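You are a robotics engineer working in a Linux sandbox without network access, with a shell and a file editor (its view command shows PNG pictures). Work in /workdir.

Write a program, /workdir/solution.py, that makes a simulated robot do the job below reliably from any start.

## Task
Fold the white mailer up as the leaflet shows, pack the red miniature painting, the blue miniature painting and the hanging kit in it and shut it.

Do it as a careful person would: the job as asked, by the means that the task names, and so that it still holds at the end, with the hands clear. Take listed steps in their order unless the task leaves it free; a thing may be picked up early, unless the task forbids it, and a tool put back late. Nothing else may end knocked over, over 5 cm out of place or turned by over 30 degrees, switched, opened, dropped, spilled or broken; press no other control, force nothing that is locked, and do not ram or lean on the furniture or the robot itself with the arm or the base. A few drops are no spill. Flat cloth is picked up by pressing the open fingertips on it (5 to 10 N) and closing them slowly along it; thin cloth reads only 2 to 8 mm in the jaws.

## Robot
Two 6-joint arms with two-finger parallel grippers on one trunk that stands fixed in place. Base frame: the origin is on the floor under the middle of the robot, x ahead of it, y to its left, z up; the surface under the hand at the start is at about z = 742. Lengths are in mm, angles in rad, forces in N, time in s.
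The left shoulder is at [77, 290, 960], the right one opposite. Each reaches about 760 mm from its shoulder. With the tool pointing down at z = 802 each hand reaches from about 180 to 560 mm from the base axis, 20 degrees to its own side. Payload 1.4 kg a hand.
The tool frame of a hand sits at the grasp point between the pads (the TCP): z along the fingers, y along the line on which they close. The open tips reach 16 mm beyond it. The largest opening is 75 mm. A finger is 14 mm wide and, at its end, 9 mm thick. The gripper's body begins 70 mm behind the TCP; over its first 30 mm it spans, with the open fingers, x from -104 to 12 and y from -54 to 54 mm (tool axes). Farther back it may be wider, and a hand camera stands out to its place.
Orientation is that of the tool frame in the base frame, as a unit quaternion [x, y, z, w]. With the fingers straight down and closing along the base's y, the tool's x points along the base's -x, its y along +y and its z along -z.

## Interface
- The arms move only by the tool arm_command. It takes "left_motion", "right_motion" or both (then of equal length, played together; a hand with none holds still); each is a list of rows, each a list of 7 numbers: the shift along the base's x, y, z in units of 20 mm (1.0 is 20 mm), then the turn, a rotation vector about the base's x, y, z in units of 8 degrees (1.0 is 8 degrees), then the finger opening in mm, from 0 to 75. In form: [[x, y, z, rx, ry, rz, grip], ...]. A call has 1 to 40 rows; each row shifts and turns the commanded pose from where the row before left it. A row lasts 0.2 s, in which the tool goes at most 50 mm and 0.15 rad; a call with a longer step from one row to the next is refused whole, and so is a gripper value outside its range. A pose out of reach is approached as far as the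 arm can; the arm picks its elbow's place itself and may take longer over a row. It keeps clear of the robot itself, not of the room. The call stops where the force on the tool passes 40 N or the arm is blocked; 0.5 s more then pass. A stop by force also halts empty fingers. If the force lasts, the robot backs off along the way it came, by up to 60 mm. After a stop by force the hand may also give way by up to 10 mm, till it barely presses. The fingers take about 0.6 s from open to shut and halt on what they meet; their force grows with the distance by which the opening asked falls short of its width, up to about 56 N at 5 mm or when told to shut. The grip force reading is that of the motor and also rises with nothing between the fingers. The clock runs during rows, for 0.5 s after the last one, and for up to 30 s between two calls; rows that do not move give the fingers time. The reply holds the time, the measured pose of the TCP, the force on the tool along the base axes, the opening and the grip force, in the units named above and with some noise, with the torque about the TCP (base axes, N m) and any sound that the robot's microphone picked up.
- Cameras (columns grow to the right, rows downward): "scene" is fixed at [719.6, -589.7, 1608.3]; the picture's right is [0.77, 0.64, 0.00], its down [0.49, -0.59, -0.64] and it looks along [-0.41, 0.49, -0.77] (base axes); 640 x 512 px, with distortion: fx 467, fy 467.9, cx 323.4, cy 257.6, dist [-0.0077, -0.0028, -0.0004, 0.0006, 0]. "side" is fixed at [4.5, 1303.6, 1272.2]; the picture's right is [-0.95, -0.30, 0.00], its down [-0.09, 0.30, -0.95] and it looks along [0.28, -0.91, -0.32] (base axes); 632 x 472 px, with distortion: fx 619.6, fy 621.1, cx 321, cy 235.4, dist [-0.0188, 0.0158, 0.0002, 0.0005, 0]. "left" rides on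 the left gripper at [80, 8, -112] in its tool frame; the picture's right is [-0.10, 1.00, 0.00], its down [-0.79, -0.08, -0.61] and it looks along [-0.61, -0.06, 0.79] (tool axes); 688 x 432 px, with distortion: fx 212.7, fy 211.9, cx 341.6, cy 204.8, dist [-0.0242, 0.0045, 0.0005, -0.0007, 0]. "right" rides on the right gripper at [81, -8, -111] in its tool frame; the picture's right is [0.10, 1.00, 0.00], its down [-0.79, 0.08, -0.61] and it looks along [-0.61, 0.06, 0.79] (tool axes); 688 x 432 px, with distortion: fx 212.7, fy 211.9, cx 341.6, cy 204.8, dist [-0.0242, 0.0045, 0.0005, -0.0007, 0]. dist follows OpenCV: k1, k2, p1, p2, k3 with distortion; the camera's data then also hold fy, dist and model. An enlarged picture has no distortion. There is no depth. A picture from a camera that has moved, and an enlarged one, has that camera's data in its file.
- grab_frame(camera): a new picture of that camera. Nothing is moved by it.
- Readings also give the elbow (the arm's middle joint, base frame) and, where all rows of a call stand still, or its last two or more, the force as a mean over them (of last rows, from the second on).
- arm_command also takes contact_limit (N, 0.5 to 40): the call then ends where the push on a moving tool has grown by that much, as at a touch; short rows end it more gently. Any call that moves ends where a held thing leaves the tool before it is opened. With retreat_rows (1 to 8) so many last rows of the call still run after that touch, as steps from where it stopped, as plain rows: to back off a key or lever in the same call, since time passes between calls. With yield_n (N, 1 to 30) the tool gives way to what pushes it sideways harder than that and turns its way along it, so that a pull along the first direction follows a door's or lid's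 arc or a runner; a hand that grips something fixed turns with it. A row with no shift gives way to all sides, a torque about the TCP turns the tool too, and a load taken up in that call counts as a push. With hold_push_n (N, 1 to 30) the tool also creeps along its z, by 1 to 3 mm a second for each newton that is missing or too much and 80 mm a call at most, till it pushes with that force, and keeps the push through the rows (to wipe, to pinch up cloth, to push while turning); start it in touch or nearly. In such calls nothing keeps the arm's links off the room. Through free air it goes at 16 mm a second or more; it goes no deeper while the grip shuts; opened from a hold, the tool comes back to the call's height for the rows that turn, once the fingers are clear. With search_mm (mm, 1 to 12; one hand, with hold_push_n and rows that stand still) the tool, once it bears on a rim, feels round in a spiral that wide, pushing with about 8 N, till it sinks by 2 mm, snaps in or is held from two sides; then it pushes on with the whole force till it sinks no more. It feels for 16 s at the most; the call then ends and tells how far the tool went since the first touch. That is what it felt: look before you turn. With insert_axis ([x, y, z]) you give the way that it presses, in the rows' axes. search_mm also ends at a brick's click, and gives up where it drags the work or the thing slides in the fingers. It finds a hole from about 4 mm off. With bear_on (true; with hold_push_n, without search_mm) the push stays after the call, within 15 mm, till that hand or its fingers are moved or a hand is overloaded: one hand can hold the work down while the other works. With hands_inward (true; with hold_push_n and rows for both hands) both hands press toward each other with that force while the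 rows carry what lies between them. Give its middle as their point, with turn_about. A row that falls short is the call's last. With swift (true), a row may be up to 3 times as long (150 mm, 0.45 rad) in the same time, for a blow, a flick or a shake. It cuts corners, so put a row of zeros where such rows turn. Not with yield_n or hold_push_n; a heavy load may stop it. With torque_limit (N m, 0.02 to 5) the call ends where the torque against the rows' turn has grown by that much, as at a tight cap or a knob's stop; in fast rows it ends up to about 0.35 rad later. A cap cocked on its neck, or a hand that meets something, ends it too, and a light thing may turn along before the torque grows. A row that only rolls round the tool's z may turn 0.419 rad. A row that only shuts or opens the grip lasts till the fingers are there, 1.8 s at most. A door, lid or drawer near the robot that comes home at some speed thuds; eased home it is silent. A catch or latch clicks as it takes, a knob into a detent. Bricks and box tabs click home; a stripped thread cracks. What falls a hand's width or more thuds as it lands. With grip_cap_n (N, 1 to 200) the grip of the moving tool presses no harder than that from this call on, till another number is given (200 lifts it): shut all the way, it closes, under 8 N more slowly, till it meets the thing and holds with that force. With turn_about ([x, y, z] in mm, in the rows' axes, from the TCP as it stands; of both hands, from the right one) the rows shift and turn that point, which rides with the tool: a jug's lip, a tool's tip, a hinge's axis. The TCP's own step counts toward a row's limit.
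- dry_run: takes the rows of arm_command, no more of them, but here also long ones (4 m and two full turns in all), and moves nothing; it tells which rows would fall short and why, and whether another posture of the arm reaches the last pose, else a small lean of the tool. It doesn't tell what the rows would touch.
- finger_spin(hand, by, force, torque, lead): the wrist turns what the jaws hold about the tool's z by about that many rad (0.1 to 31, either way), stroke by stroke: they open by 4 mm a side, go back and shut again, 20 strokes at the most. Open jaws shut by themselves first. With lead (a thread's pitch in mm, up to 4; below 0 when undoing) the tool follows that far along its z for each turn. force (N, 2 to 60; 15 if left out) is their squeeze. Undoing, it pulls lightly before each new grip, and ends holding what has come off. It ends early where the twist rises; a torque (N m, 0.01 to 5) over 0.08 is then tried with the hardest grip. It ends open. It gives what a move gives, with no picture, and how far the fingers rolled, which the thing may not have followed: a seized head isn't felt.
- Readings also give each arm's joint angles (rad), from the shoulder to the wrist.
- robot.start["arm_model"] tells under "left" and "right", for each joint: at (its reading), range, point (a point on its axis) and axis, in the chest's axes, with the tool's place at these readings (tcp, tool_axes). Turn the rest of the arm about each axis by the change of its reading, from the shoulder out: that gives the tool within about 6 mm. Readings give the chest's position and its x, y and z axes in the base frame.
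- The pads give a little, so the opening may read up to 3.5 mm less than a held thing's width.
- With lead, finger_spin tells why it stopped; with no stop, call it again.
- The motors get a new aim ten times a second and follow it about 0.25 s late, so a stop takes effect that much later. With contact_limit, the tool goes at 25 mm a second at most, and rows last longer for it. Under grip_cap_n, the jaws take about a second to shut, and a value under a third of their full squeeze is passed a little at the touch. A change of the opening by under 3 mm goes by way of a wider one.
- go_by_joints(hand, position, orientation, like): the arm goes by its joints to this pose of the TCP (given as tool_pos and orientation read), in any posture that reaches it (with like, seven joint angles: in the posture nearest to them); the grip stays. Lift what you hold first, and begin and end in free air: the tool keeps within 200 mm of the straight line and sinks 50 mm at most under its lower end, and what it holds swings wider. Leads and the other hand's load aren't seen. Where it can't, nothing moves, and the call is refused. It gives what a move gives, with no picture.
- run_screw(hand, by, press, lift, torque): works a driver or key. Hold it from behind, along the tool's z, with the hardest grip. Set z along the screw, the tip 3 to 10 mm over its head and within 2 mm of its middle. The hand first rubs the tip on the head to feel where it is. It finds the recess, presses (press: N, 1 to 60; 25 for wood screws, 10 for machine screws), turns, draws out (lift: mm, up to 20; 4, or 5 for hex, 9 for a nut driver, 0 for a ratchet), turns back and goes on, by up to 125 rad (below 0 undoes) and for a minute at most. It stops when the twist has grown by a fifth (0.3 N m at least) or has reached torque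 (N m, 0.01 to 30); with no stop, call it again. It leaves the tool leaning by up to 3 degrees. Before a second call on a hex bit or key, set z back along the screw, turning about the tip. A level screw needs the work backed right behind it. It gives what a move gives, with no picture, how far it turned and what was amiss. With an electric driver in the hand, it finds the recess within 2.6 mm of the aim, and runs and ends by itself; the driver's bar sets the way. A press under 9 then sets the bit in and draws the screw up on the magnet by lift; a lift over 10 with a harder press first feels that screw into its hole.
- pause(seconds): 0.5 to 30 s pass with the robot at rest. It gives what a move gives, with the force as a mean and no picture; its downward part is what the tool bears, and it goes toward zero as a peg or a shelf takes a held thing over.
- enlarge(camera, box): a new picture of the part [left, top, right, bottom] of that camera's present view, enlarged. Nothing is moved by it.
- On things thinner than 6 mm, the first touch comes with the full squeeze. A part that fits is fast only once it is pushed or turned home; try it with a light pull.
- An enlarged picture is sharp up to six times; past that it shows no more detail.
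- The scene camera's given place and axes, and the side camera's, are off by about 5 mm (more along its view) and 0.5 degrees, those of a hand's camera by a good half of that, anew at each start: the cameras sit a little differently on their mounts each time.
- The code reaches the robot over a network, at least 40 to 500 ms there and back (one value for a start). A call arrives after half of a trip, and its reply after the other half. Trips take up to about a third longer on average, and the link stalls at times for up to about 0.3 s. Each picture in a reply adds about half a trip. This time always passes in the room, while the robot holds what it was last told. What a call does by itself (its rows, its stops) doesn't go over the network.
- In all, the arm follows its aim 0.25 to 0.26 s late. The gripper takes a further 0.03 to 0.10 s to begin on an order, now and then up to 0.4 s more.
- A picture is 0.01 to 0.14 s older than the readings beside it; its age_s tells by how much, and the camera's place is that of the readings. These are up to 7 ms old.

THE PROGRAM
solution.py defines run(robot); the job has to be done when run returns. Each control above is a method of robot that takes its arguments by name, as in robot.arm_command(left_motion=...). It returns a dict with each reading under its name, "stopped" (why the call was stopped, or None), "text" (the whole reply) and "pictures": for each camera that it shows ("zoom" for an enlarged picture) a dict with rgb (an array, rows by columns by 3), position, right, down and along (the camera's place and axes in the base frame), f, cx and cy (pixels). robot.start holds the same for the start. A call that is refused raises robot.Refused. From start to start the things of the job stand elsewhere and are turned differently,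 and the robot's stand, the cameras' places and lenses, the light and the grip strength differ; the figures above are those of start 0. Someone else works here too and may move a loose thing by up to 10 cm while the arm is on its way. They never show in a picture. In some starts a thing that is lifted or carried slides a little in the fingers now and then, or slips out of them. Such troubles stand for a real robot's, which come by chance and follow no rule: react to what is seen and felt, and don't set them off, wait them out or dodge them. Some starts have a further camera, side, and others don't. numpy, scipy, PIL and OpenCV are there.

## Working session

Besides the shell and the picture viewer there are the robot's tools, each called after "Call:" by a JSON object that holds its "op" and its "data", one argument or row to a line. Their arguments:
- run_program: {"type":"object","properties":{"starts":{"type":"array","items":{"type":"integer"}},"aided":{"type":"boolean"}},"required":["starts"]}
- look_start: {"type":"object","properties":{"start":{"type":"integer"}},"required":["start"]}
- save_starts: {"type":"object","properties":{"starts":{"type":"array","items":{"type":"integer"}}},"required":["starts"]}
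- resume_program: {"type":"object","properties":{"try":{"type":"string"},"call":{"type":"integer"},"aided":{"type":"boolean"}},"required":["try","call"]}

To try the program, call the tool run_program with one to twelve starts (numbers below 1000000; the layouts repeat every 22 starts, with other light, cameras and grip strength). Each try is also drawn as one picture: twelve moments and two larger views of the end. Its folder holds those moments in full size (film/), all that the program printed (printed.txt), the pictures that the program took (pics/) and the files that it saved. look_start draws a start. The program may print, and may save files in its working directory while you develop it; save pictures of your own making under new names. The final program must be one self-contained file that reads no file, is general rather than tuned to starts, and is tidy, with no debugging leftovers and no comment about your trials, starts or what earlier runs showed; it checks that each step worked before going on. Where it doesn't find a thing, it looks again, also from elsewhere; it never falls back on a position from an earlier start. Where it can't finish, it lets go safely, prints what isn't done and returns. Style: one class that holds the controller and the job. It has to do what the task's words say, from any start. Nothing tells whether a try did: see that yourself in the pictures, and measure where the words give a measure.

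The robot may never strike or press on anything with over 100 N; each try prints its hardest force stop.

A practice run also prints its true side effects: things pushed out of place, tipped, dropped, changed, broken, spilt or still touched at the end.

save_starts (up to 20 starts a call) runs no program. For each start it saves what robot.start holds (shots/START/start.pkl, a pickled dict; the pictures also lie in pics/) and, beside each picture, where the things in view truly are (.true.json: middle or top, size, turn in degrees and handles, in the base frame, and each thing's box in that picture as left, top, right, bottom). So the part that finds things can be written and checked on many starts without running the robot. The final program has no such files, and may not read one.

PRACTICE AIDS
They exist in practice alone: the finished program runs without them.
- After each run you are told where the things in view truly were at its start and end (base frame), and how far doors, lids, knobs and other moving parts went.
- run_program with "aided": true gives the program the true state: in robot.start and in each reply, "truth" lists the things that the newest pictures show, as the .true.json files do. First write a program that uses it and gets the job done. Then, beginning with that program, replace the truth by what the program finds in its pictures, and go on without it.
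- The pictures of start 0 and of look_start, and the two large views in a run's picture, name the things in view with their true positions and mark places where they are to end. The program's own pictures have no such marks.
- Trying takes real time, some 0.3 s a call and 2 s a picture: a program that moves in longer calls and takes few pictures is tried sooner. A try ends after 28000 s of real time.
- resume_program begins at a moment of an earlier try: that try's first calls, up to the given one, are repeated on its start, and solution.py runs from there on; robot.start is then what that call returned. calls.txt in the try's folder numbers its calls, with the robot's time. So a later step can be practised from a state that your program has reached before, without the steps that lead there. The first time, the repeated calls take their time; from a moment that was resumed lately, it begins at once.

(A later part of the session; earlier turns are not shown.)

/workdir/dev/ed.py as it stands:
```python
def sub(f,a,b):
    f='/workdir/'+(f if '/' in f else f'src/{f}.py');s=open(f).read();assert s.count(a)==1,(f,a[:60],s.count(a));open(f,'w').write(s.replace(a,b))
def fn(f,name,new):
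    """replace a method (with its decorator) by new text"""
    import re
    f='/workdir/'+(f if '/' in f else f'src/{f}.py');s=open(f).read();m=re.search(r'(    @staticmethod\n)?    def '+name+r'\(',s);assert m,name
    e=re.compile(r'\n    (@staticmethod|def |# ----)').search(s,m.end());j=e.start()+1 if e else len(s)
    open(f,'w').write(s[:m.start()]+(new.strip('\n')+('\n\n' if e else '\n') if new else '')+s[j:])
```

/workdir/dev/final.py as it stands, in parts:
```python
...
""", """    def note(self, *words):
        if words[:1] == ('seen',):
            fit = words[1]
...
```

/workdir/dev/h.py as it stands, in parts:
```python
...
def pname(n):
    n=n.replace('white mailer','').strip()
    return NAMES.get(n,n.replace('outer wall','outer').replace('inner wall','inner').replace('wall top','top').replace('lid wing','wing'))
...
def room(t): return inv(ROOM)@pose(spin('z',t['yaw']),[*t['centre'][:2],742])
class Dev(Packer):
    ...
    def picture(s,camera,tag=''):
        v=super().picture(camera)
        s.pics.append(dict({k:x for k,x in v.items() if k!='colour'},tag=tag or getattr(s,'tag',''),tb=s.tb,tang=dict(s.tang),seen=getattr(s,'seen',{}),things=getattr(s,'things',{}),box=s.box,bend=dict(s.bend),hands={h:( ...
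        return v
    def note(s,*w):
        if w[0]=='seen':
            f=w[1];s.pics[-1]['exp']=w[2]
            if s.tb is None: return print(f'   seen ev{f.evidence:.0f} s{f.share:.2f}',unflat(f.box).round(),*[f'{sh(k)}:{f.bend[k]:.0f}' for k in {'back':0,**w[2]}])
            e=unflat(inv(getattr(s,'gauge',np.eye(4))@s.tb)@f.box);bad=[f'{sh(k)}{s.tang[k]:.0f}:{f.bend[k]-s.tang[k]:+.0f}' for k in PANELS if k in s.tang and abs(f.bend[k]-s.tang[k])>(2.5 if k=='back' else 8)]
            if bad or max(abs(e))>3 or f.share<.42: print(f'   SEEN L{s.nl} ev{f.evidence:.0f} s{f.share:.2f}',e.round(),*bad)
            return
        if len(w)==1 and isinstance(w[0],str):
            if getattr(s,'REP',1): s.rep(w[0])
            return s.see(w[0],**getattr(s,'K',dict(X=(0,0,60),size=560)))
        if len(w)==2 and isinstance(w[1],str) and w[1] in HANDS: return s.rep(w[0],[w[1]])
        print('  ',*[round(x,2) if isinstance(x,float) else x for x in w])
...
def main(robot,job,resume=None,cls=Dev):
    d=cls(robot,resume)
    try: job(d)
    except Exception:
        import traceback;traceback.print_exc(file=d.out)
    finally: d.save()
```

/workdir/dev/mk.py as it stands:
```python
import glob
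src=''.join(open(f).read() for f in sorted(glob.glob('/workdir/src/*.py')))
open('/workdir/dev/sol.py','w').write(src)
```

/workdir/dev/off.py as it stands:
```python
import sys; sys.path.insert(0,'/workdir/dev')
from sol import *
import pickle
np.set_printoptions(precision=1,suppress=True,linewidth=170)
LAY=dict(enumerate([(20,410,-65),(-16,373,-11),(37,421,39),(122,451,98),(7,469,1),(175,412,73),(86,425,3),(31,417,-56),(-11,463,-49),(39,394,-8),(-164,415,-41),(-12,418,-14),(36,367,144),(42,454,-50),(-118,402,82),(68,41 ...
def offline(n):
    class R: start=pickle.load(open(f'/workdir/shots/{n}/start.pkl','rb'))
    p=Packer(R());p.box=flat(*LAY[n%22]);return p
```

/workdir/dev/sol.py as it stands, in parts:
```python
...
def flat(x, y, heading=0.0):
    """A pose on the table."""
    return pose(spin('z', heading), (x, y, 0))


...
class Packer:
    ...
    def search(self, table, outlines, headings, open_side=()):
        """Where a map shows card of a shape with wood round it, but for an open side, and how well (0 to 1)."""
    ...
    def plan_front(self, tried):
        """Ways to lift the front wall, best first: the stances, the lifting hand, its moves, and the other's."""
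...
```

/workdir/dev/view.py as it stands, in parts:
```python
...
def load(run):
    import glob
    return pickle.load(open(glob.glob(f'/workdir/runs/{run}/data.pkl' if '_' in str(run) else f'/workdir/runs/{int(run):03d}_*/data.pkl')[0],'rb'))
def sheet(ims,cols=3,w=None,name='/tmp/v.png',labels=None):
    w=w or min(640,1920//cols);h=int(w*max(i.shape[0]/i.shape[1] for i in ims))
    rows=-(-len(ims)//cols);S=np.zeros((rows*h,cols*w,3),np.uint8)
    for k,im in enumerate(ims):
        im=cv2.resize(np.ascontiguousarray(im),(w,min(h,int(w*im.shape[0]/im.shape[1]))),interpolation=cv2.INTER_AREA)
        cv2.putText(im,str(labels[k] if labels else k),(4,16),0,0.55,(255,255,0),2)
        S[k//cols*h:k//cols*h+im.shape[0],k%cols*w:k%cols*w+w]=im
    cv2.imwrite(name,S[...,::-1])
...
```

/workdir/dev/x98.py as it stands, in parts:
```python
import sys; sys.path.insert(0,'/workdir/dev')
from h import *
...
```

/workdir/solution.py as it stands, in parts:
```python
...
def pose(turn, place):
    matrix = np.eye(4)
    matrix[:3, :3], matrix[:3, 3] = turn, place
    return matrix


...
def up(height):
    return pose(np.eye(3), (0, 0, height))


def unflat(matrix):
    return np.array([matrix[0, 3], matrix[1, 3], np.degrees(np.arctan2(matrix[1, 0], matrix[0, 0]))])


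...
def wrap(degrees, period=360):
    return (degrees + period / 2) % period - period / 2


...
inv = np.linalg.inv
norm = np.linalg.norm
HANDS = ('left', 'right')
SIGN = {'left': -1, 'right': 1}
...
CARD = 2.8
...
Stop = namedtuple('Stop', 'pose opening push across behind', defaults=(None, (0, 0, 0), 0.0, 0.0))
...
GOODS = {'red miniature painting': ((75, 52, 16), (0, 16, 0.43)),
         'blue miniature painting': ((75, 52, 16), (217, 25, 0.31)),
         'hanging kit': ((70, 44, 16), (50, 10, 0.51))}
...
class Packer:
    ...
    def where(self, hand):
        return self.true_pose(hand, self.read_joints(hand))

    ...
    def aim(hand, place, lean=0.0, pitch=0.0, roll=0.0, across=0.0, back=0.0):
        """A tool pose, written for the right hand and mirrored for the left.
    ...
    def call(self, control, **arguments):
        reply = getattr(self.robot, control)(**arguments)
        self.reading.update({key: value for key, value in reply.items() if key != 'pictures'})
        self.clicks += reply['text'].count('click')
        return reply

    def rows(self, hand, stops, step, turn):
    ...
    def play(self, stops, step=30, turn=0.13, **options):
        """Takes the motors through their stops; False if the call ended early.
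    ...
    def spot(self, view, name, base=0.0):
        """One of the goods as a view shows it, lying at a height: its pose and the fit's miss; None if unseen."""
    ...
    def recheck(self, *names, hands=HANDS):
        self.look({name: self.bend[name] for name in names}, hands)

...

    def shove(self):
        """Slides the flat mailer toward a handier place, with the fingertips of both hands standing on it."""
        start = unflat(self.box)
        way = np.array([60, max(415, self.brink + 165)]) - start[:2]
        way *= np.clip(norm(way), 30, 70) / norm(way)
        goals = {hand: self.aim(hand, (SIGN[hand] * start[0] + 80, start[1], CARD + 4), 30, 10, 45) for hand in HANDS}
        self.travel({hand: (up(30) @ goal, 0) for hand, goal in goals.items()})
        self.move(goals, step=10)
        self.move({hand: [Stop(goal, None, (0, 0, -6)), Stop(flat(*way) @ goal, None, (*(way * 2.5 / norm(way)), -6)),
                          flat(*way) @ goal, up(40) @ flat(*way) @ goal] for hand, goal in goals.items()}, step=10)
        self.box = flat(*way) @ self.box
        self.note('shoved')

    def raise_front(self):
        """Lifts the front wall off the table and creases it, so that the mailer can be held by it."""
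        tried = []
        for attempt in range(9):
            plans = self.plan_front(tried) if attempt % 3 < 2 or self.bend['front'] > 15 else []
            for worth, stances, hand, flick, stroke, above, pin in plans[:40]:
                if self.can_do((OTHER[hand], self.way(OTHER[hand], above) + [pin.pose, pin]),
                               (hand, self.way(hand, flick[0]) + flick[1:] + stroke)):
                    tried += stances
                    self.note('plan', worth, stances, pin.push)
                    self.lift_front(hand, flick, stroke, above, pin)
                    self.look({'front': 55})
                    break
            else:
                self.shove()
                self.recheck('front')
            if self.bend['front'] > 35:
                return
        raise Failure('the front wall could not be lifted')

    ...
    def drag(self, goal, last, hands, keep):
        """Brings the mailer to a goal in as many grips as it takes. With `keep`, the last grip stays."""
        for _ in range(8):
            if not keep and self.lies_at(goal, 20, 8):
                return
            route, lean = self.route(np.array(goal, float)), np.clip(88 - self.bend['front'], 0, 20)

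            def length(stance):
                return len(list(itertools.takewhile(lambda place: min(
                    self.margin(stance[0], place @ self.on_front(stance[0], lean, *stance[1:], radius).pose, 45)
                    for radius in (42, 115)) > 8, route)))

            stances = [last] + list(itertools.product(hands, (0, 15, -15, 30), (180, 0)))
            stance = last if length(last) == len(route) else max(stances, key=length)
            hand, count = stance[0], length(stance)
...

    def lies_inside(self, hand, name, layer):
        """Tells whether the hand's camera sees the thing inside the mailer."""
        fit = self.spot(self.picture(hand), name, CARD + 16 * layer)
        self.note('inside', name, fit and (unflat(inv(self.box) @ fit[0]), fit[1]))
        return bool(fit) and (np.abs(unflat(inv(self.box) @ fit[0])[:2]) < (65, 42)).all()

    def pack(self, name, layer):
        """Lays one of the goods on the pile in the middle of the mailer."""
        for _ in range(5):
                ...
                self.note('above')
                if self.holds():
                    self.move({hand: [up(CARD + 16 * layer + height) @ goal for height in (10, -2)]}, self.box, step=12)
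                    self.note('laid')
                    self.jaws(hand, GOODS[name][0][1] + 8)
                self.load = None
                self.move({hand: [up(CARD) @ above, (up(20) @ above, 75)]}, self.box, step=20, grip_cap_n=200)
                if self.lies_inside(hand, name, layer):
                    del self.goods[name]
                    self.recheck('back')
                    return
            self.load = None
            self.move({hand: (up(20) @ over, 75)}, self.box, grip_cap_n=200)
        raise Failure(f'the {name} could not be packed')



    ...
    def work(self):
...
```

```bash
cd /workdir; cat runs/100_start165/notes.txt; cat runs/100_start143/notes.txt | head -40
```

```text
[7] c0 calibrated 2 [0.1 0.4] [ -9.5 423.4 -13.9]
[7] c0 leaflet (array([-412. ,  651.7,    4.4]), array([-246.1,  190.9,    0. ])) 0
[69] c0 calibrated 18 [1.6 1.4 3.8 3.3 1.6 1.9 1.6 2.3 2.3 1.4 2.1 3.4 2.1 2.  2.4 1.5 2.6 2.6] [-11.  428.3 -13.7]
[69] c0 brink 292.5
[69] c0
[84] c0 spotted red miniature painting [-311.5  516.5  135.9] 0.45474893289318846 15.0
[90] c0 parking 15
[104] c0 spotted blue miniature painting [-192.8  581.2   73.2] 1.0446864103946867 11.191827932472805
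[110] c0 parking 15
[123] c0 spotted hanging kit [291.7 414.1  84. ] 0.6077516692791763 10.786108844283522
[130] c0 parking 15
[141] c0 seen ev573 s0.82 [-10. 428. -14.] back:0
[141] c0 get_ready
[154] c0 shoved
[156] c0 seen ev555 s0.87 [ 32. 449. -13.] back:0 front:-1
[156] c0 plan 19.829005871369016 [('left', -1, -8, 180), (55, 0, 45)] (0, 0, np.float64(-20.491355092209567))
[209] c0 flicked
[215] c0 stroked
[224] c0 seen ev505 s0.81 [ 31. 470. -24.] back:0 front:37
[224] c0 raise_front
[224] c0 drag ('right', 0, 180) 16 25
[254] c0 seen ev519 s0.79 [136. 441.  38.] back:0 front:38
[254] c0 drag ('right', 30, 0) 11 11
[273] c0 seen ev256 s0.80 [132. 426.  88.] back:0
[278] c0 seen ev559 s0.82 [120. 428.  87.] back:0 front:38
[278] c0 drag ('right', 30, 0) 3 3
[292] c0 seen ev289 s0.84 [119. 425.  85.] back:0
[296] c0 seen ev571 s0.84 [117. 426.  85.] back:0 front:37
[296] c0 drag ('right', 30, 0) 3 3
[310] c0 seen ev541 s0.85 [ 85. 427.  84.] back:0 front:31
[310] c0 drag ('right', 30, 0) 5 5
[324] c0 seen ev538 s0.82 [ 78. 427.  83.] back:0 front:28
[324] c0 drag ('right', 30, 0) 5 5
[338] c0 seen ev535 s0.80 [ 72. 427.  84.] back:0 front:28
[338] c0 drag ('right', 30, 0) 5 5
[352] c0 seen ev537 s0.81 [ 66. 430.  83.] back:0 front:28
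[352] c0 drag ('right', 30, 0) 6 6
[366] c0 seen ev531 s0.77 [ 50. 432.  82.] back:0 front:28
[7] c0 calibrated 2 [0.3 0.4] [-13.9 424.8 -13.4]
[7] c0 leaflet (array([-418.3,  649.6,    5. ]), array([-246.2,  191.4,    0. ])) 0
[69] c0 calibrated 18 [1.3 1.6 5.1 2.7 1.4 1.9 2.8 3.3 2.1 1.1 2.5 3.2 2.1 2.9 2.3 2.1 3.2 2.4] [-11.  428.2 -13.7]
[69] c0 brink 292.5
[69] c0
[84] c0 spotted red miniature painting [-311.5  517.5  136.2] 0.4000017147889799 15.0
[90] c0 parking 15
[104] c0 spotted blue miniature painting [-191.4  580.9   73. ] 0.8148929832919094 11.099309219020185
[117] c0 spotted blue miniature painting [-240.8  624.8   64. ] 0.6406822496689809 11.487321981070139
[119] c0 spotted blue miniature painting [-239.7  622.6   62.6] 0.7236728685751658 5.373706164079465
[126] c0 parking 15
[139] c0 spotted hanging kit [291.7 415.3  83.7] 0.5171129317935732 15.0
[145] c0 parking 15
[157] c0 seen ev589 s0.83 [-11. 427. -14.] back:0
[157] c0 get_ready
[170] c0 shoved
[172] c0 seen ev576 s0.87 [ 31. 447. -13.] back:0 front:-1
[172] c0 plan 20.054924680088252 [('left', -1, -8, 180), (55, 0, 45)] (0, 0, np.float64(-20.670836811983243))
[225] c0 flicked
[230] c0 stroked
[239] c0 seen ev513 s0.84 [ 30. 465. -22.] back:0 front:42
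[239] c0 raise_front
[239] c0 drag ('right', 0, 180) 15 24
[268] c0 seen ev537 s0.75 [148. 430.  36.] back:0 front:43
[268] c0 drag ('right', 30, 0) 12 12
[286] c0 seen ev258 s0.79 [144. 422.  89.] back:0
[300] c0 rolled
[308] c0 down
[318] c0 over
[351] c0 back set
[365] c0 free
[374] c0 over
[407] c0 front set
[411] c0 seen ev385 s0.59 [149. 423.  89.] back:85 front:89 left front ear:-20 left back ear:-31 right front ear:-18 right back ear:-31
[411] c0 walls
[411] c0 drag ('right', 0, 0) 16 20
[445] c0 seen ev532 s0.66 [  7. 387.  24.] back:86 front:91
[445] c0 drag ('right', 0, 180) 7 7
[466] c0 seen ev649 s0.70 [ -0. 389.  -0.] back:85 front:88
[470] c0 seen ev662 s0.71 [ -1. 390.  -0.] back:85 left front ear:-18 left back ear:-30 right front ear:-19 right back ear:-27
```

View /workdir/runs/100_start165/film.png

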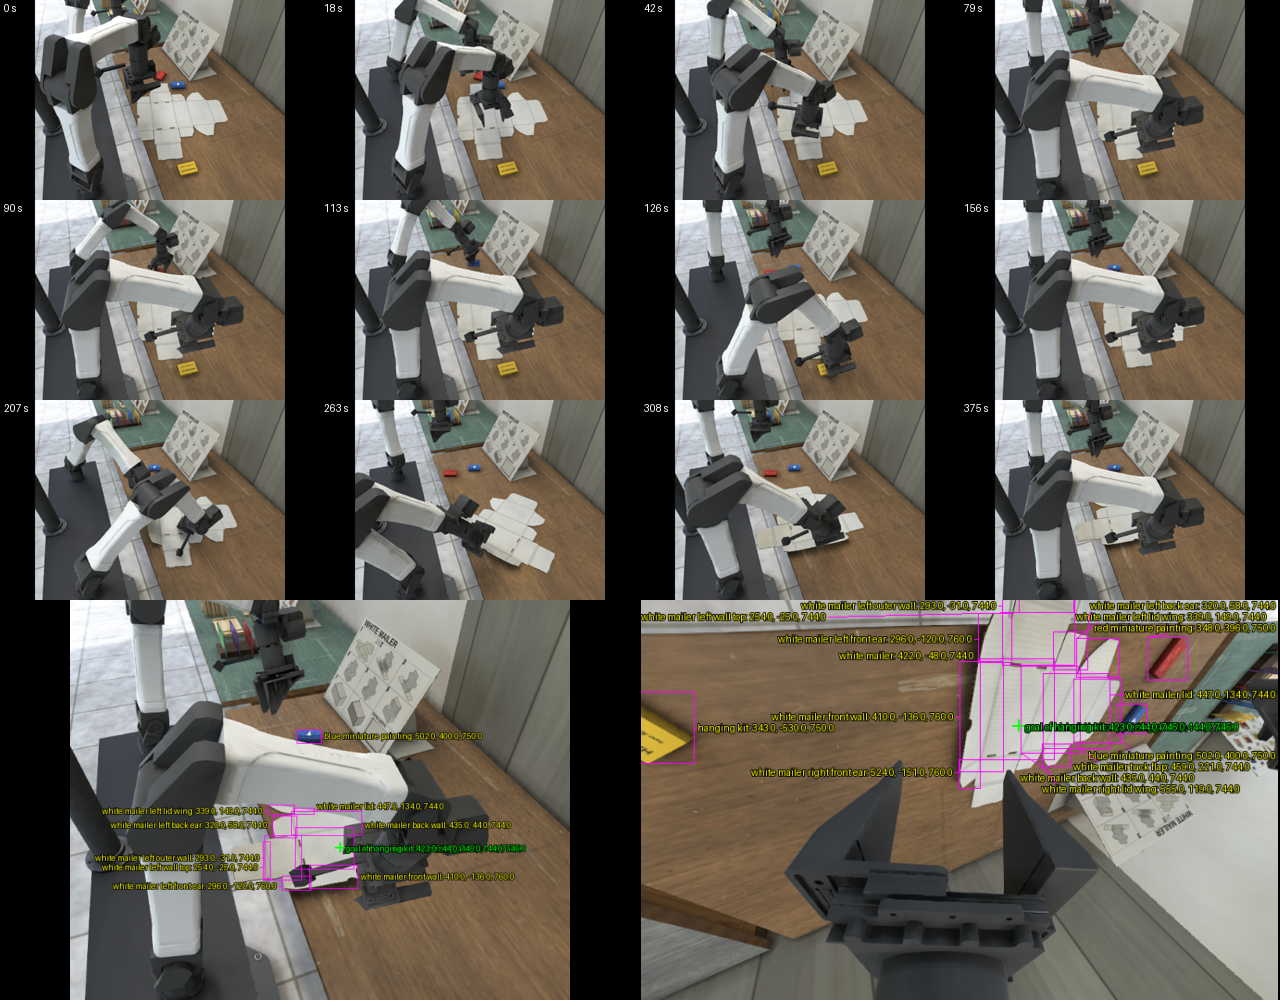

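```bash
cd /workdir; cat > dev/ns.py <<'E'
import sys,glob,re
for d in sorted(glob.glob(f'/workdir/runs/{int(sys.argv[1]):03d}_*')):
    try: L=open(d+'/notes.txt').read().splitlines()
    except Exception: continue
    n=int(d.split('start')[-1]);o=[]
    prev=''
    for l in L:
        m=re.match(r'\[(\d+)\] c(\d+) ?(.*)',l)
        if not m: continue
        t=m[3]
        if t.startswith('seen'):
            a=dict(re.findall(r'([a-z ]+):(-?\d+)',t.split(']')[-1]));a={k.strip():v for k,v in a.items()}
            ev=re.search(r'ev(-?\d+) s([\d.]+)',t)
            if float(ev[2])<.3: o.append(f'(s{ev[2]} ev{ev[1]})')
            if prev=='stroked' and 'front' in a: o.append('F'+a['front'])
            if prev=='front set': o.append(f"B{a['back']}F{a['front']}")
            if prev in('back ear set','front ear set'): o.append(prev[0]+'e'+next(v for k,v in a.items() if prev[:-4] in k))
            if prev=='wing set': o.append('w'+next(v for k,v in a.items() if 'wing' in k))
            if prev=='flap set': o.append('T'+a['flap'])
            if prev.startswith('lid '): o.append(f"B{a['back']}L{a['lid']}")
            if prev=='seated': o.append('['+' '.join(v for k,v in a.items() if k!='back')+f' c{m[2]}]')
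        elif t.startswith('drag'): o.append('d')
        elif t in('shoved','flicked','nudged','squeezed'): o.append({'shoved':'SHOVE','flicked':'fl','nudged':'n','squeezed':'q'}[t])
        elif t.startswith('rocked 6'): o.append('ROCK')
        elif t.startswith('inside'): o.append('in' if 'None' not in t else 'IN?')
        elif t.startswith('parking'): o.append('P')
        prev=t
    print(n,f'L{n%22}',' '.join(o),L[-1][:6])
E
python3 dev/ns.py 100; for d in runs/100_*; do echo $d; grep -n -i -E "stopped|blocked|force on" $d/calls.txt | cut -c1-200 | head -3; done; head -5 runs/100_start139/calls.txt
```

```text
132 L0 P P P fl F52 d d B79F89 d d be96 fe92 be97 fe92 n q q q [87 62 87 c2] q q q [87 64 88 c4] in in in w96 w97 T54 B87L98 [1334]
133 L1 P P SHOVE fl F55 d d B83F91 d d be98 fe89 be98 fe91 n q q q q [87 70 90 c2] q q q [87 60 99 c4] in in in w96 w106 T51 B89L95 [1268]
135 L3 P P fl F49 d B85F89 d d be99 fe92 be95 fe94 n q q q q [87 67 90 c2] q q q [87 56 90 c4] in in in w95 w92 w95 T52 B87L94 [1146]
139 L7 P P fl F57 d d B87F90 d d be99 fe92 be98 fe89 n q q q [86 79 78 c2] q q q [87 72 99 c4] in in in w98 w95 T53 B87L97 [1165]
143 L11 P P P SHOVE fl F42 d d B85F89 d d be101 fe91 be97 fe91 n q q q [89 89 94 c2] q q q [87 64 89 c4] in in in w98 w97 T49 B88L96 [1189]
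144 L12 P P P fl F55 d B84F90 d d be100 fe92 be100 fe91 n q q q [87 67 92 c2] q q q [87 72 96 c4] in in in w96 w96 T57 B88L96 [1183]
147 L15 P P P fl F20 F58 d d B83F89 d d be100 fe91 be98 fe91 n q q q [87 69 78 c2] q q q q [87 71 90 c4] in in in w100 w97 T53 B88L96 [1241]
150 L18 ROCK P P fl F51 d d B80F89 d d be98 fe90 be96 fe91 n q q q q [86 68 93 c2] q q q q [87 63 86 c4] in in in (s0.28 ev113) w100 w97 T53 B89L96 [1306]
151 L19 P P P fl F11 fl F62 d d B81F95 d d be97 fe90 be99 fe91 n q q q [86 57 90 c2] q q q [87 59 100 c4] in in in w102 w96 T56 B87L98 [1268]
153 L21 P P P fl F60 d d B81F94 d d be100 fe90 be97 fe-23 fe93 n q q q [87 70 90 c2] q q q [87 55 90 c4] in in in w96 w94 T52 B88L97 [1191]
165 L11 P P P SHOVE fl F37 d d d d d d d d [366] 
172 L18 ROCK P P fl F48 d d B81F91 d d be99 fe89 be98 fe92 n q q [86 78 81 c2] q q q [87 65 84 c4] in in in w98 w97 T52 B88L97 [1166]
runs/100_start132
runs/100_start133
runs/100_start135
runs/100_start139
runs/100_start143
runs/100_start144
runs/100_start147
runs/100_start150
runs/100_start151
runs/100_start153
runs/100_start165
runs/100_start172
1 0.9 s go_by_joints
2 1.7 s go_by_joints
3 3.6 s arm_command
4 3.8 s grab_frame
5 4.2 s grab_frame
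```

```bash
cd /workdir/dev; cat > /tmp/e.py <<'E'
import sys; sys.path.insert(0,'/workdir/dev')
from ed import *
sub('e_fold','''            if self.bend['front'] > 35:
                return''','''            if self.bend['front'] > 45:
                return''')
sub('e_fold','''                return
            route, lean = self.route(''','''                return
            if self.bend['front'] < 40:
                self.raise_front()
            route, lean = self.route(''')
sub('b_ctl','''        self.clicks += reply['text'].count('click')
''','''        self.clicks += reply['text'].count('click')
        self.note('reply', control, reply)
''')
sub('dev/final.py','''        if words[:1] == ('seen',):''','''        if words[:1] == ('reply',):
            reply = words[2]
            extra = [l for l in reply['text'].split('\\\\n') if any(w in l for w in ('short by', 'thud', 'crack'))]
            if words[1] == 'dry_run' or not (reply.get('stopped') or extra):
                return
            words = ('!!', str(reply.get('stopped'))[:90], str(extra)[:200])
        if words[:1] == ('seen',):''')
sub('dev/h.py','''    def note(s,*w):
''','''    def note(s,*w):
        if w[0]=='reply': return
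''')
E
python3 /tmp/e.py; python3 mk.py; python3 final.py -n; python3 -c "
import ast;ast.parse(open('/workdir/solution.py').read())"; cp ../solution.py /tmp/solution_100n.py; cat view.py; cat x98.py; ls ../runs/096_start4 ../runs/096_start4/pics | head -40; cat ../runs/096_start4/log.txt | head -40
```

```text
import sys; sys.path.insert(0,'/workdir/dev')
from lib import *
def load(run):
    import glob
    return pickle.load(open(glob.glob(f'/workdir/runs/{run}/data.pkl' if '_' in str(run) else f'/workdir/runs/{int(run):03d}_*/data.pkl')[0],'rb'))
def sheet(ims,cols=3,w=None,name='/tmp/v.png',labels=None):
    w=w or min(640,1920//cols);h=int(w*max(i.shape[0]/i.shape[1] for i in ims))
    rows=-(-len(ims)//cols);S=np.zeros((rows*h,cols*w,3),np.uint8)
    for k,im in enumerate(ims):
        im=cv2.resize(np.ascontiguousarray(im),(w,min(h,int(w*im.shape[0]/im.shape[1]))),interpolation=cv2.INTER_AREA)
        cv2.putText(im,str(labels[k] if labels else k),(4,16),0,0.55,(255,255,0),2)
        S[k//cols*h:k//cols*h+im.shape[0],k%cols*w:k%cols*w+w]=im
    cv2.imwrite(name,S[...,::-1])
if __name__=='__main__':
    D=load(sys.argv[1]);P=D['pics']
    idx=list(range(len(P)))
    if len(sys.argv)>2 and sys.argv[2]!='all':
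        a=sys.argv[2]
        idx=eval('idx['+a+']') if ':' in a else ([int(x) for x in a.split(',')] if a[0] in '-0123456789' else [i for i in idx if a in P[i]['tag'] or a==P[i].get('cam',P[i].get('camera'))])
    idx=[i for i in idx if i<len(P)]
    cols=int(sys.argv[3]) if len(sys.argv)>3 else 3
    sheet([P[i]['rgb'] for i in idx],cols,int(sys.argv[4]) if len(sys.argv)>4 else None,labels=[f"{i} {P[i]['tag']}" for i in idx])
import sys; sys.path.insert(0,'/workdir/dev')
from h import *
class D(Dev):
    def tr(s,tag=''):
        L=s.things.get('leaflet')
        if L: P=room(L)@flat(0,-96.5)
        print('      box',unflat(s.tb),*(('leaf',unflat(P),L.get('tilt'),'corner',carry(inv(s.tb)@P,(210,0,0))[:2]) if L else ()),{sh(k):v for k,v in s.tang.items() if abs(v)>.9})
def run(robot): main(robot,job,cls=D)
def job(d):
    d.K=dict(X=(-260,260,90),size=620,cam='scene')
    import os;V=int(abs(d.robot.start['left_tool_pos'][0])*10)%3
    for h in HANDS: d.anchor(h)
    views=d.view_blank([((190, 400, 220), 0, 20, 0)])
    leaflet=d.search_leaflet(views)
    H=(185,230,185)[V]
    print('V',V,unflat(leaflet),carry(inv(d.box)@leaflet,(210,0,0)))
    def bar(tip,off=0,push=0):
        turn=spin('x',-tip)
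        x,y,z=carry(leaflet,turn@((170,.486*H-193-off,H))+(0,193,0))
        return Stop(d.aim('left',(-x,y,z),5,78,90),0,(0,push,0))
    goal=d.standing('right',(-55,100),35,20,45)
    above,pin=d.pinning('right',goal);print(pin.push);F=-pin.push[2]*.8
    if V==2: goal=up(-3)@d.standing('right',(-35,90),30,0,0)@flat(0,0,0)
    op=75 if V==2 else 0
    if V==2: goal=up(2)@d.aim('right',(*carry(d.box,(-35,90,0))[:2],CARD),30,20,60)
    d.travel({'left':bar(0,30)});d.travel({'right':(up(40)@goal,op)})
    d.move({'right':[up(10)@goal,up(-6)@goal,Stop(goal,None,(0,0,-F))]},step=12);d.note('pinned')
    for tip,f in((0,1),(1,2.5),(2,3.5),(4,4),(6,4.5),(8,5),(10,5),(4,1)):
        try: d.move({'left':bar(tip,0,f),'right':Stop(goal,None,(0,-f/2,-F))},step=6)
        except Failure as e: print(e)
        d.note(f'tip{tip}')
    d.move({'right':[goal,up(60)@goal],'left':bar(0,40).pose});d.note('off')
../runs/096_start4:
calls.txt
data.pkl
film
film.png
log.txt
pics
printed.txt
solution.py

../runs/096_start4/pics:
000_left.json
000_left.png
000_right.json
000_right.png
000_scene.json
000_scene.png
000_side.json
000_side.png
004_left.json
004_left.png
005_right.json
005_right.png
006_scene.json
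006_scene.png
008_left.json
008_left.png
009_right.json
009_right.png
012_scene.json
012_scene.png
013_zoom.json
013_zoom.png
015_zoom.json
015_zoom.png
018_zoom.json
018_zoom.png
021_zoom.json
021_zoom.png
023_zoom.json
   calibrated 2 [0.3 0.1] [  4.3 473.    5.8]
(0, 0, np.float64(-13.59203067552188))
   !! 10 None ['left hand out of reach, approached as far as the arm can: row 7 (row 7: the arm would meet the other arm; short by 11.0 mm and 0.052 rad)']
[13] near l:[-159.4   71.1  198.4] l5 p45 F[-1.1 -1.6 -1.1] w0.0 r:[-45.   30.1  78.4] l29 p22 F[ 5.7 -8.4  1.7] w0.0
       near box [  8. 482.   6.] None {'L': 1.3}
   !! 13 stopped in row 10 (right hand): the force on the tool passed its limit at 40 N (the readings are from after the stop); the commanded pose is now the measured one []
[16] pinned l:[-159.8   71.1  198.7] l5 p45 F[ 0.4  0.5 -0.4] w0.0 r:[-62.1  48.7  15.8] l30 p23 F[-0.4  1.7  0.7] w0.0
       pinned box [  8. 486.   7.] None {'L': 1.4}
   !! 15 stopped in row 15 (right hand): the force on the tool passed its limit at 40 N (the readings are from after the stop) (forearm on the other arm); the commanded pose is now the measured one []
[20] tip0 l:[-139.5  148.5  193.3] l2 p58 F[0.3 0.9 0.5] w0.0 r:[-52.2  41.8  14.2] l27 p22 F[-0.7  1.8  0.6] w0.0
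       tip0 box [  9. 486.   8.] None {'L': 1.5}
   !! 17 stopped in row 24 (right hand): the force on the tool passed its limit at 40 N (the readings are from after the stop); the commanded pose is now the measured one []
[26] tip4 l:[-111.4  275.7  203.7] l19 p77 F[ 1.9  3.8 -0.7] w0.0 r:[-45.6  35.   12.1] l27 p20 F[-0.4  0.7  1.7] w0.0
       tip4 box [ 13. 483.   8.] None {'L': 1.3}
   !! 19 stopped in row 15 (right hand): the force on the tool passed its limit at 40 N (the readings are from after the stop); the commanded pose is now the measured one []
[30] tip8 l:[-102.   307.9  224.9] l40 p80 F[1.4 1.2 0.1] w0.0 r:[-43.3  28.5  13. ] l26 p19 F[-0.7  1.   0.6] w0.0
       tip8 box [ 16. 506.   8.] None {'L': 1.3}
   !! 21 stopped in row 12 (right hand): the force on the tool passed its limit at 40 N (the readings are from after the stop); the commanded pose is now the measured one []
[33] tip12 l:[-99.4 319.6 226.7] l40 p80 F[-0.1  0.4  0.1] w0.0 r:[-40.9  25.2  13.5] l25 p19 F[-1.9  1.5 -0.7] w0.0
       tip12 box [ 18. 516.   9.] None {'L': 1.1}
   !! 23 stopped in row 15 (right hand): the force on the tool passed its limit at 40 N (the readings are from after the stop); the commanded pose is now the measured one []
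[37] tip16 l:[-98.9 333.6 217.5] l36 p78 F[-1.1 -1.5 -0.3] w0.0 r:[-40.   20.4  12.5] l25 p18 F[-1.   1.9  1.7] w0.0
       tip16 box [ 18. 529.   9.] None {'L': 1.1}
   !! 25 stopped in row 13 (right hand): the force on the tool passed its limit at 40 N (the readings are from after the stop); the commanded pose is now the measured one []
[41] tip8 l:[-102.2  306.5  205.6] l29 p78 F[-1.7 -2.1  0.9] w0.0 r:[-37.9  24.4  12. ] l24 p19 F[-0.4  1.5  0.1] w0.0
       tip8 box [ 18. 529.   9.] None {'L': 1.1}
   !! 27 stopped in row 11 (right hand): the force on the tool passed its limit at 40 N (the readings are from after the stop); the commanded pose is now the measured one []
[44] tip0 l:[-109.7  278.6  176. ] l20 p77 F[-0.4 -1.  -0.1] w0.0 r:[-34.9  30.8  13.1] l24 p20 F[-0.3  2.8 -0.4] w0.0
       tip0 box [ 19. 528.   9.] ('leaf', array([-280.9,  672. ,    6. ]), 0, 'corner', array([-64. , 178.2])) {'L': 1.1}
   !! 29 stopped in row 1 (left hand): the arm was blocked (forearm on the other arm); the commanded pose is now the measured one ['left hand out of reach, approached as far as the arm can: row 1 (row 1: the arm would meet the other arm; short by 12.0 mm and 0.0 rad)', 'right hand out of reach, approached as far as the arm can: row 1 (row 1: the arm would meet the other arm; short by 22.0 mm and 0.052 rad)']
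[45] off l:[-110.8  279.2  176.6] l20 p77 F[0.3 0.7 0.3] w0.0 r:[-34.4  31.4  13.3] l24 p20 F[-1.  -0.7 -0.2] w0.0
       off box [ 18. 528.   9.] ('leaf', array([-282.9,  671. ,    6. ]), 0, 'corner', array([-65.1, 177.4])) {'L': 1.1}
   calibrated 2 [0.3 0.1] [  4.3 524.8  11.8]
[-303.9  651.2    9. ] [-66.2 176.6   0. ] 67
        box [ 10. 527.  10.] None {'L': 1.1}
```

```bash
cd /workdir/dev; python3 - <<'E'
from view import *
D=load('096_start4');P=D['pics']
print([(i,p['camera'],p['tag']) for i,p in enumerate(P)])
ims=[P[3]['rgb'],P[4]['rgb'],P[6]['rgb'],cv2.imread('/workdir/runs/096_start4/pics/000_side.png')[...,::-1]]
sheet(ims,2,900)
E
```

```text
[(0, 'left', ''), (1, 'right', ''), (2, 'scene', ''), (3, 'left', ''), (4, 'right', ''), (5, 'scenez', 'near'), (6, 'scenez', 'pinned'), (7, 'scenez', 'tip0'), (8, 'scenez', 'tip4'), (9, 'scenez', 'tip8'), (10, 'scenez', 'tip12'), (11, 'scenez', 'tip16'), (12, 'scenez', 'tip8'), (13, 'scenez', 'tip0'), (14, 'scenez', 'off'), (15, 'left', ''), (16, 'right', ''), (17, 'scene', ''), (18, 'left', ''), (19, 'right', '')]
```

View /tmp/v.png

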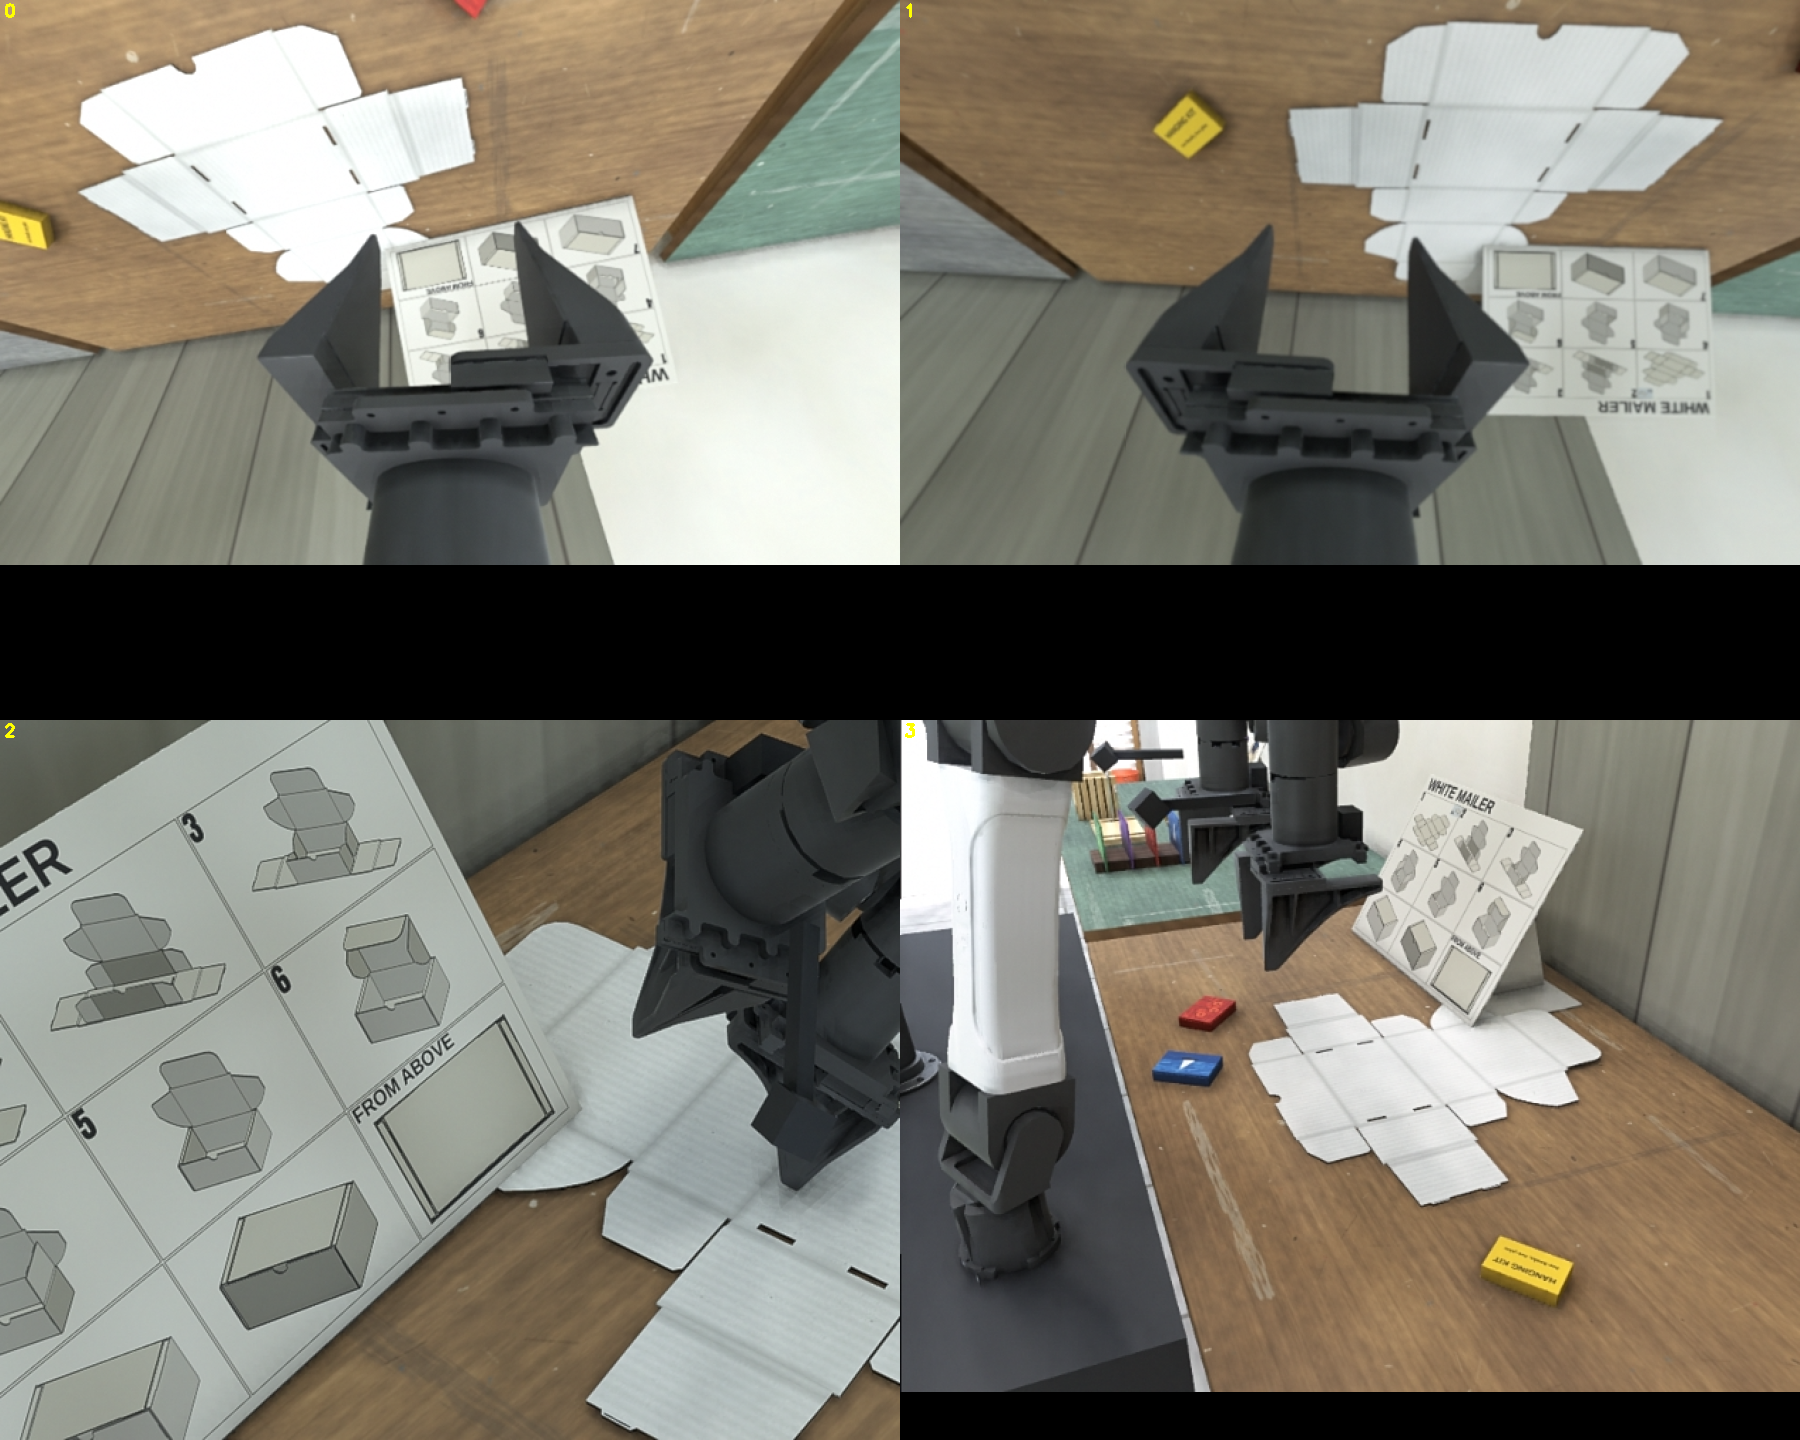

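```bash
cd /workdir/dev; cat > t41.py <<'E'
from off import *
import time
from multiprocessing import Pool
p=offline(0)
def f(a):
    x,y,h,brink=a
    p.box=flat(x,y,h);p.brink=brink
    pl=p.plan_front([])
    if not pl: return a,None
    w=pl[0]
    return a,(round(w[0]),w[1],round(w[6].push[2]),round(w[0]+w[6].push[2]))
if __name__=='__main__':
    t=time.time()
    A=[(60,415,h,200) for h in range(-180,180,20)]+[(-120,400,h,200) for h in range(-180,180,40)]+[(170,450,h,200) for h in range(-160,180,40)]
    with Pool(2) as P:
        for a,r in P.imap(f,A): print(a,r,flush=True)
    print(time.time()-t)
E
timeout 560 python3 t41.py
```

```text
(60, 415, -180, 200) (15, [('right', -1, 20, 180), (55, 25, 0)], -14, 1)
(60, 415, -160, 200) (-76, [('left', 1, -8, 0), (55, 0, 0)], -24, -100)
(60, 415, -140, 200) (30, [('left', 1, 20, 0), (55, 25, 0)], -20, 9)
(60, 415, -120, 200) (37, [('left', 1, 20, 0), (55, 0, 0)], -22, 15)
(60, 415, -100, 200) (40, [('left', 1, 20, 0), (40, 0, 0)], -23, 16)
(60, 415, -80, 200) (41, [('left', -1, -8, 0), (40, 25, 0)], -19, 22)
(60, 415, -60, 200) (50, [('left', -1, -20, 0), (40, 0, 0)], -24, 26)
(60, 415, -40, 200) (49, [('left', -1, -20, 0), (40, 0, 0)], -24, 25)
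(60, 415, -20, 200) (37, [('left', -1, -20, 180), (55, 0, 0)], -24, 13)
(60, 415, 0, 200) (28, [('right', 1, -8, 180), (55, -20, 45)], -20, 9)
(60, 415, 20, 200) (43, [('right', 1, -20, 0), (40, -20, 45)], -23, 20)
(60, 415, 40, 200) (45, [('right', 1, -20, 0), (40, 0, 0)], -20, 25)
(60, 415, 60, 200) (47, [('right', 1, -20, 0), (40, 0, 0)], -20, 27)
(60, 415, 80, 200) (37, [('right', 1, -8, 0), (40, 25, 0)], -14, 23)
(60, 415, 100, 200) (36, [('right', -1, 20, 0), (40, 0, 0)], -18, 18)
(60, 415, 120, 200) (33, [('right', -1, 20, 0), (55, 0, 0)], -18, 15)
(60, 415, 140, 200) (24, [('right', -1, 20, 0), (55, 25, 0)], -14, 9)
(60, 415, 160, 200) (17, [('right', -1, 20, 0), (55, 25, 0)], -14, 3)
```

```bash
cd /workdir/dev; cat > /tmp/e.py <<'E'
import sys; sys.path.insert(0,'/workdir/dev')
from ed import *
fn('e_fold','shove','''
    def shove(self):
        """Slides and turns the flat mailer toward a handier pose, with the fingertips of both hands standing on it."""
        x, y, heading = unflat(self.box)
        way = np.array([60 - x, max(415, self.brink + 165) - y])
        way *= np.clip(norm(way), 30, 70) / norm(way)
        self.slide(flat(x + way[0], y + way[1], heading + np.clip(np.clip(heading, -120, 130) - heading, -25, 25)))

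    def slide(self, box):
        starts = {hand: self.aim(hand, (SIGN[hand] * self.box[0, 3] + 80, self.box[1, 3], CARD + 4), 30, 10, 45)
                  for hand in HANDS}
        ends = {hand: box @ inv(self.box) @ start for hand, start in starts.items()}
        ways = {hand: (ends[hand] - starts[hand])[:2, 3] for hand in HANDS}
        self.travel({hand: (up(30) @ start, 0) for hand, start in starts.items()})
        self.move(starts, step=10)
        self.move({hand: [Stop(starts[hand], None, (0, 0, -6)), Stop(ends[hand], None, (*(way * 2.5 / norm(way)), -6))]
                   for hand, way in ways.items()}, step=10)
        self.move({hand: [end, up(40) @ end] for hand, end in ends.items()}, step=10)
        self.box = box
        self.note('shoved')
''')
fn('e_goods','lies_inside','''
    def lies_inside(self, hand, name, layer):
        """Tells whether the hand's camera sees the thing where the mailer then proves to be."""
        fit = self.spot(self.picture(hand), name, CARD + 16 * layer)
        self.recheck('back')
        self.note('inside', name, fit and (unflat(inv(self.box) @ fit[0]), fit[1]))
        return bool(fit) and (np.abs(unflat(inv(self.box) @ fit[0])[:2]) < (65, 42)).all()
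''')
sub('e_goods','''                    del self.goods[name]
                    self.recheck('back')
                    return
            self.load = None
            self.move({hand: (up(20) @ over, 75)}, self.box, grip_cap_n=200)
''','''                    del self.goods[name]
                    return
            else:
                self.load = None
                self.move({hand: (up(20) @ over, 75)}, self.box, grip_cap_n=200)
''')
E
python3 /tmp/e.py; python3 mk.py
cat > x101.py <<'E'
import sys; sys.path.insert(0,'/workdir/dev')
from h import *
from off import LAY
PLAN={3:('turn',175),0:('turn',-110),12:('turn',-160),7:('turn',-138),2:('park',),5:('pack',1,-.5),6:('pack',2,1),8:('pack',0,.5),9:('flat',),10:('packmove',),13:('grab',)}
class D(Dev):
    REP=0;BLIND=1;plan=('none',)
    def drop(s,hand):
        print('  >>> DROP');s.play({hand:[(s.command[hand],75)]*4});s.play({hand:[(s.command[hand],0)]*4})
    def travel(s,goals,frame=np.eye(4),**o):
        if s.load and s.plan[0]=='park':
            s.plan=('done',);h=s.load[0];w=s.way(h,goals[h],frame);a=s.where(h);b=w[-1].pose
            s.move({h:pose(a[:3,:3],(a[:3,3]+b[:3,3])/2)});s.drop(h)
        return super().travel(goals,frame,**o)
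    def move(s,paths,frame=np.eye(4),settle=0,**o):
        if s.load and s.plan[0]=='pack' and settle==1 and frame is s.box and list(GOODS).index(s.load[1])==s.plan[1]:
            h=s.load[0];over,above=paths[h];f=s.plan[2];s.plan=('done',)
            super().move({h:[over,pose(over[:3,:3],over[:3,3]+max(f,0)*(above-over)[:3,3])]},frame);s.drop(h)
        return super().move(paths,frame,settle,**o)
    def fool(s,*d):
        print('  >>> MOVED');s.box=s.box@flat(*d);s.plan=('done',)
    def raise_front(s):
        if s.plan[0]=='turn':
            H=s.plan[1];s.plan=('done',)
            for _ in range(8):
                x,y,h=unflat(s.box)
                if abs(wrap(H-h))<6: break
                w=np.array([30-x,420-y]);w*=min(1,50/norm(w))
                s.slide(flat(x+w[0],y+w[1],h+np.clip(wrap(H-h),-25,25)));s.recheck()
            print('  >>> TURNED',unflat(s.box))
        if s.plan[0]=='flat': s.fool(-60,75,0)
        super().raise_front()
    def pick(s,name,packing):
        r=super().pick(name,packing)
        if packing and s.plan[0]=='packmove' and 'blue' in name: s.fool(-70,-45,0)
        return r
    def grab_front(s,hand,place):
        if s.plan[0]=='grab' and s.bend['left outer']>80: s.fool(50,-70,0)
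        super().grab_front(hand,place)
def run(robot): main(robot,job,cls=D)
def job(d):
    t=room([x for x in d.robot.start['truth'] if x['name']=='white mailer'][0])
    L=min(LAY,key=lambda k:norm(unflat(t)-LAY[k]));d.plan=PLAN.get(L,('none',));print('layout',L,d.plan)
    d.work()
E
cp x101.py ../solution.py; python3 -c "
import sys;sys.path.insert(0,'/workdir');import solution"
```

```text
(no output)
```

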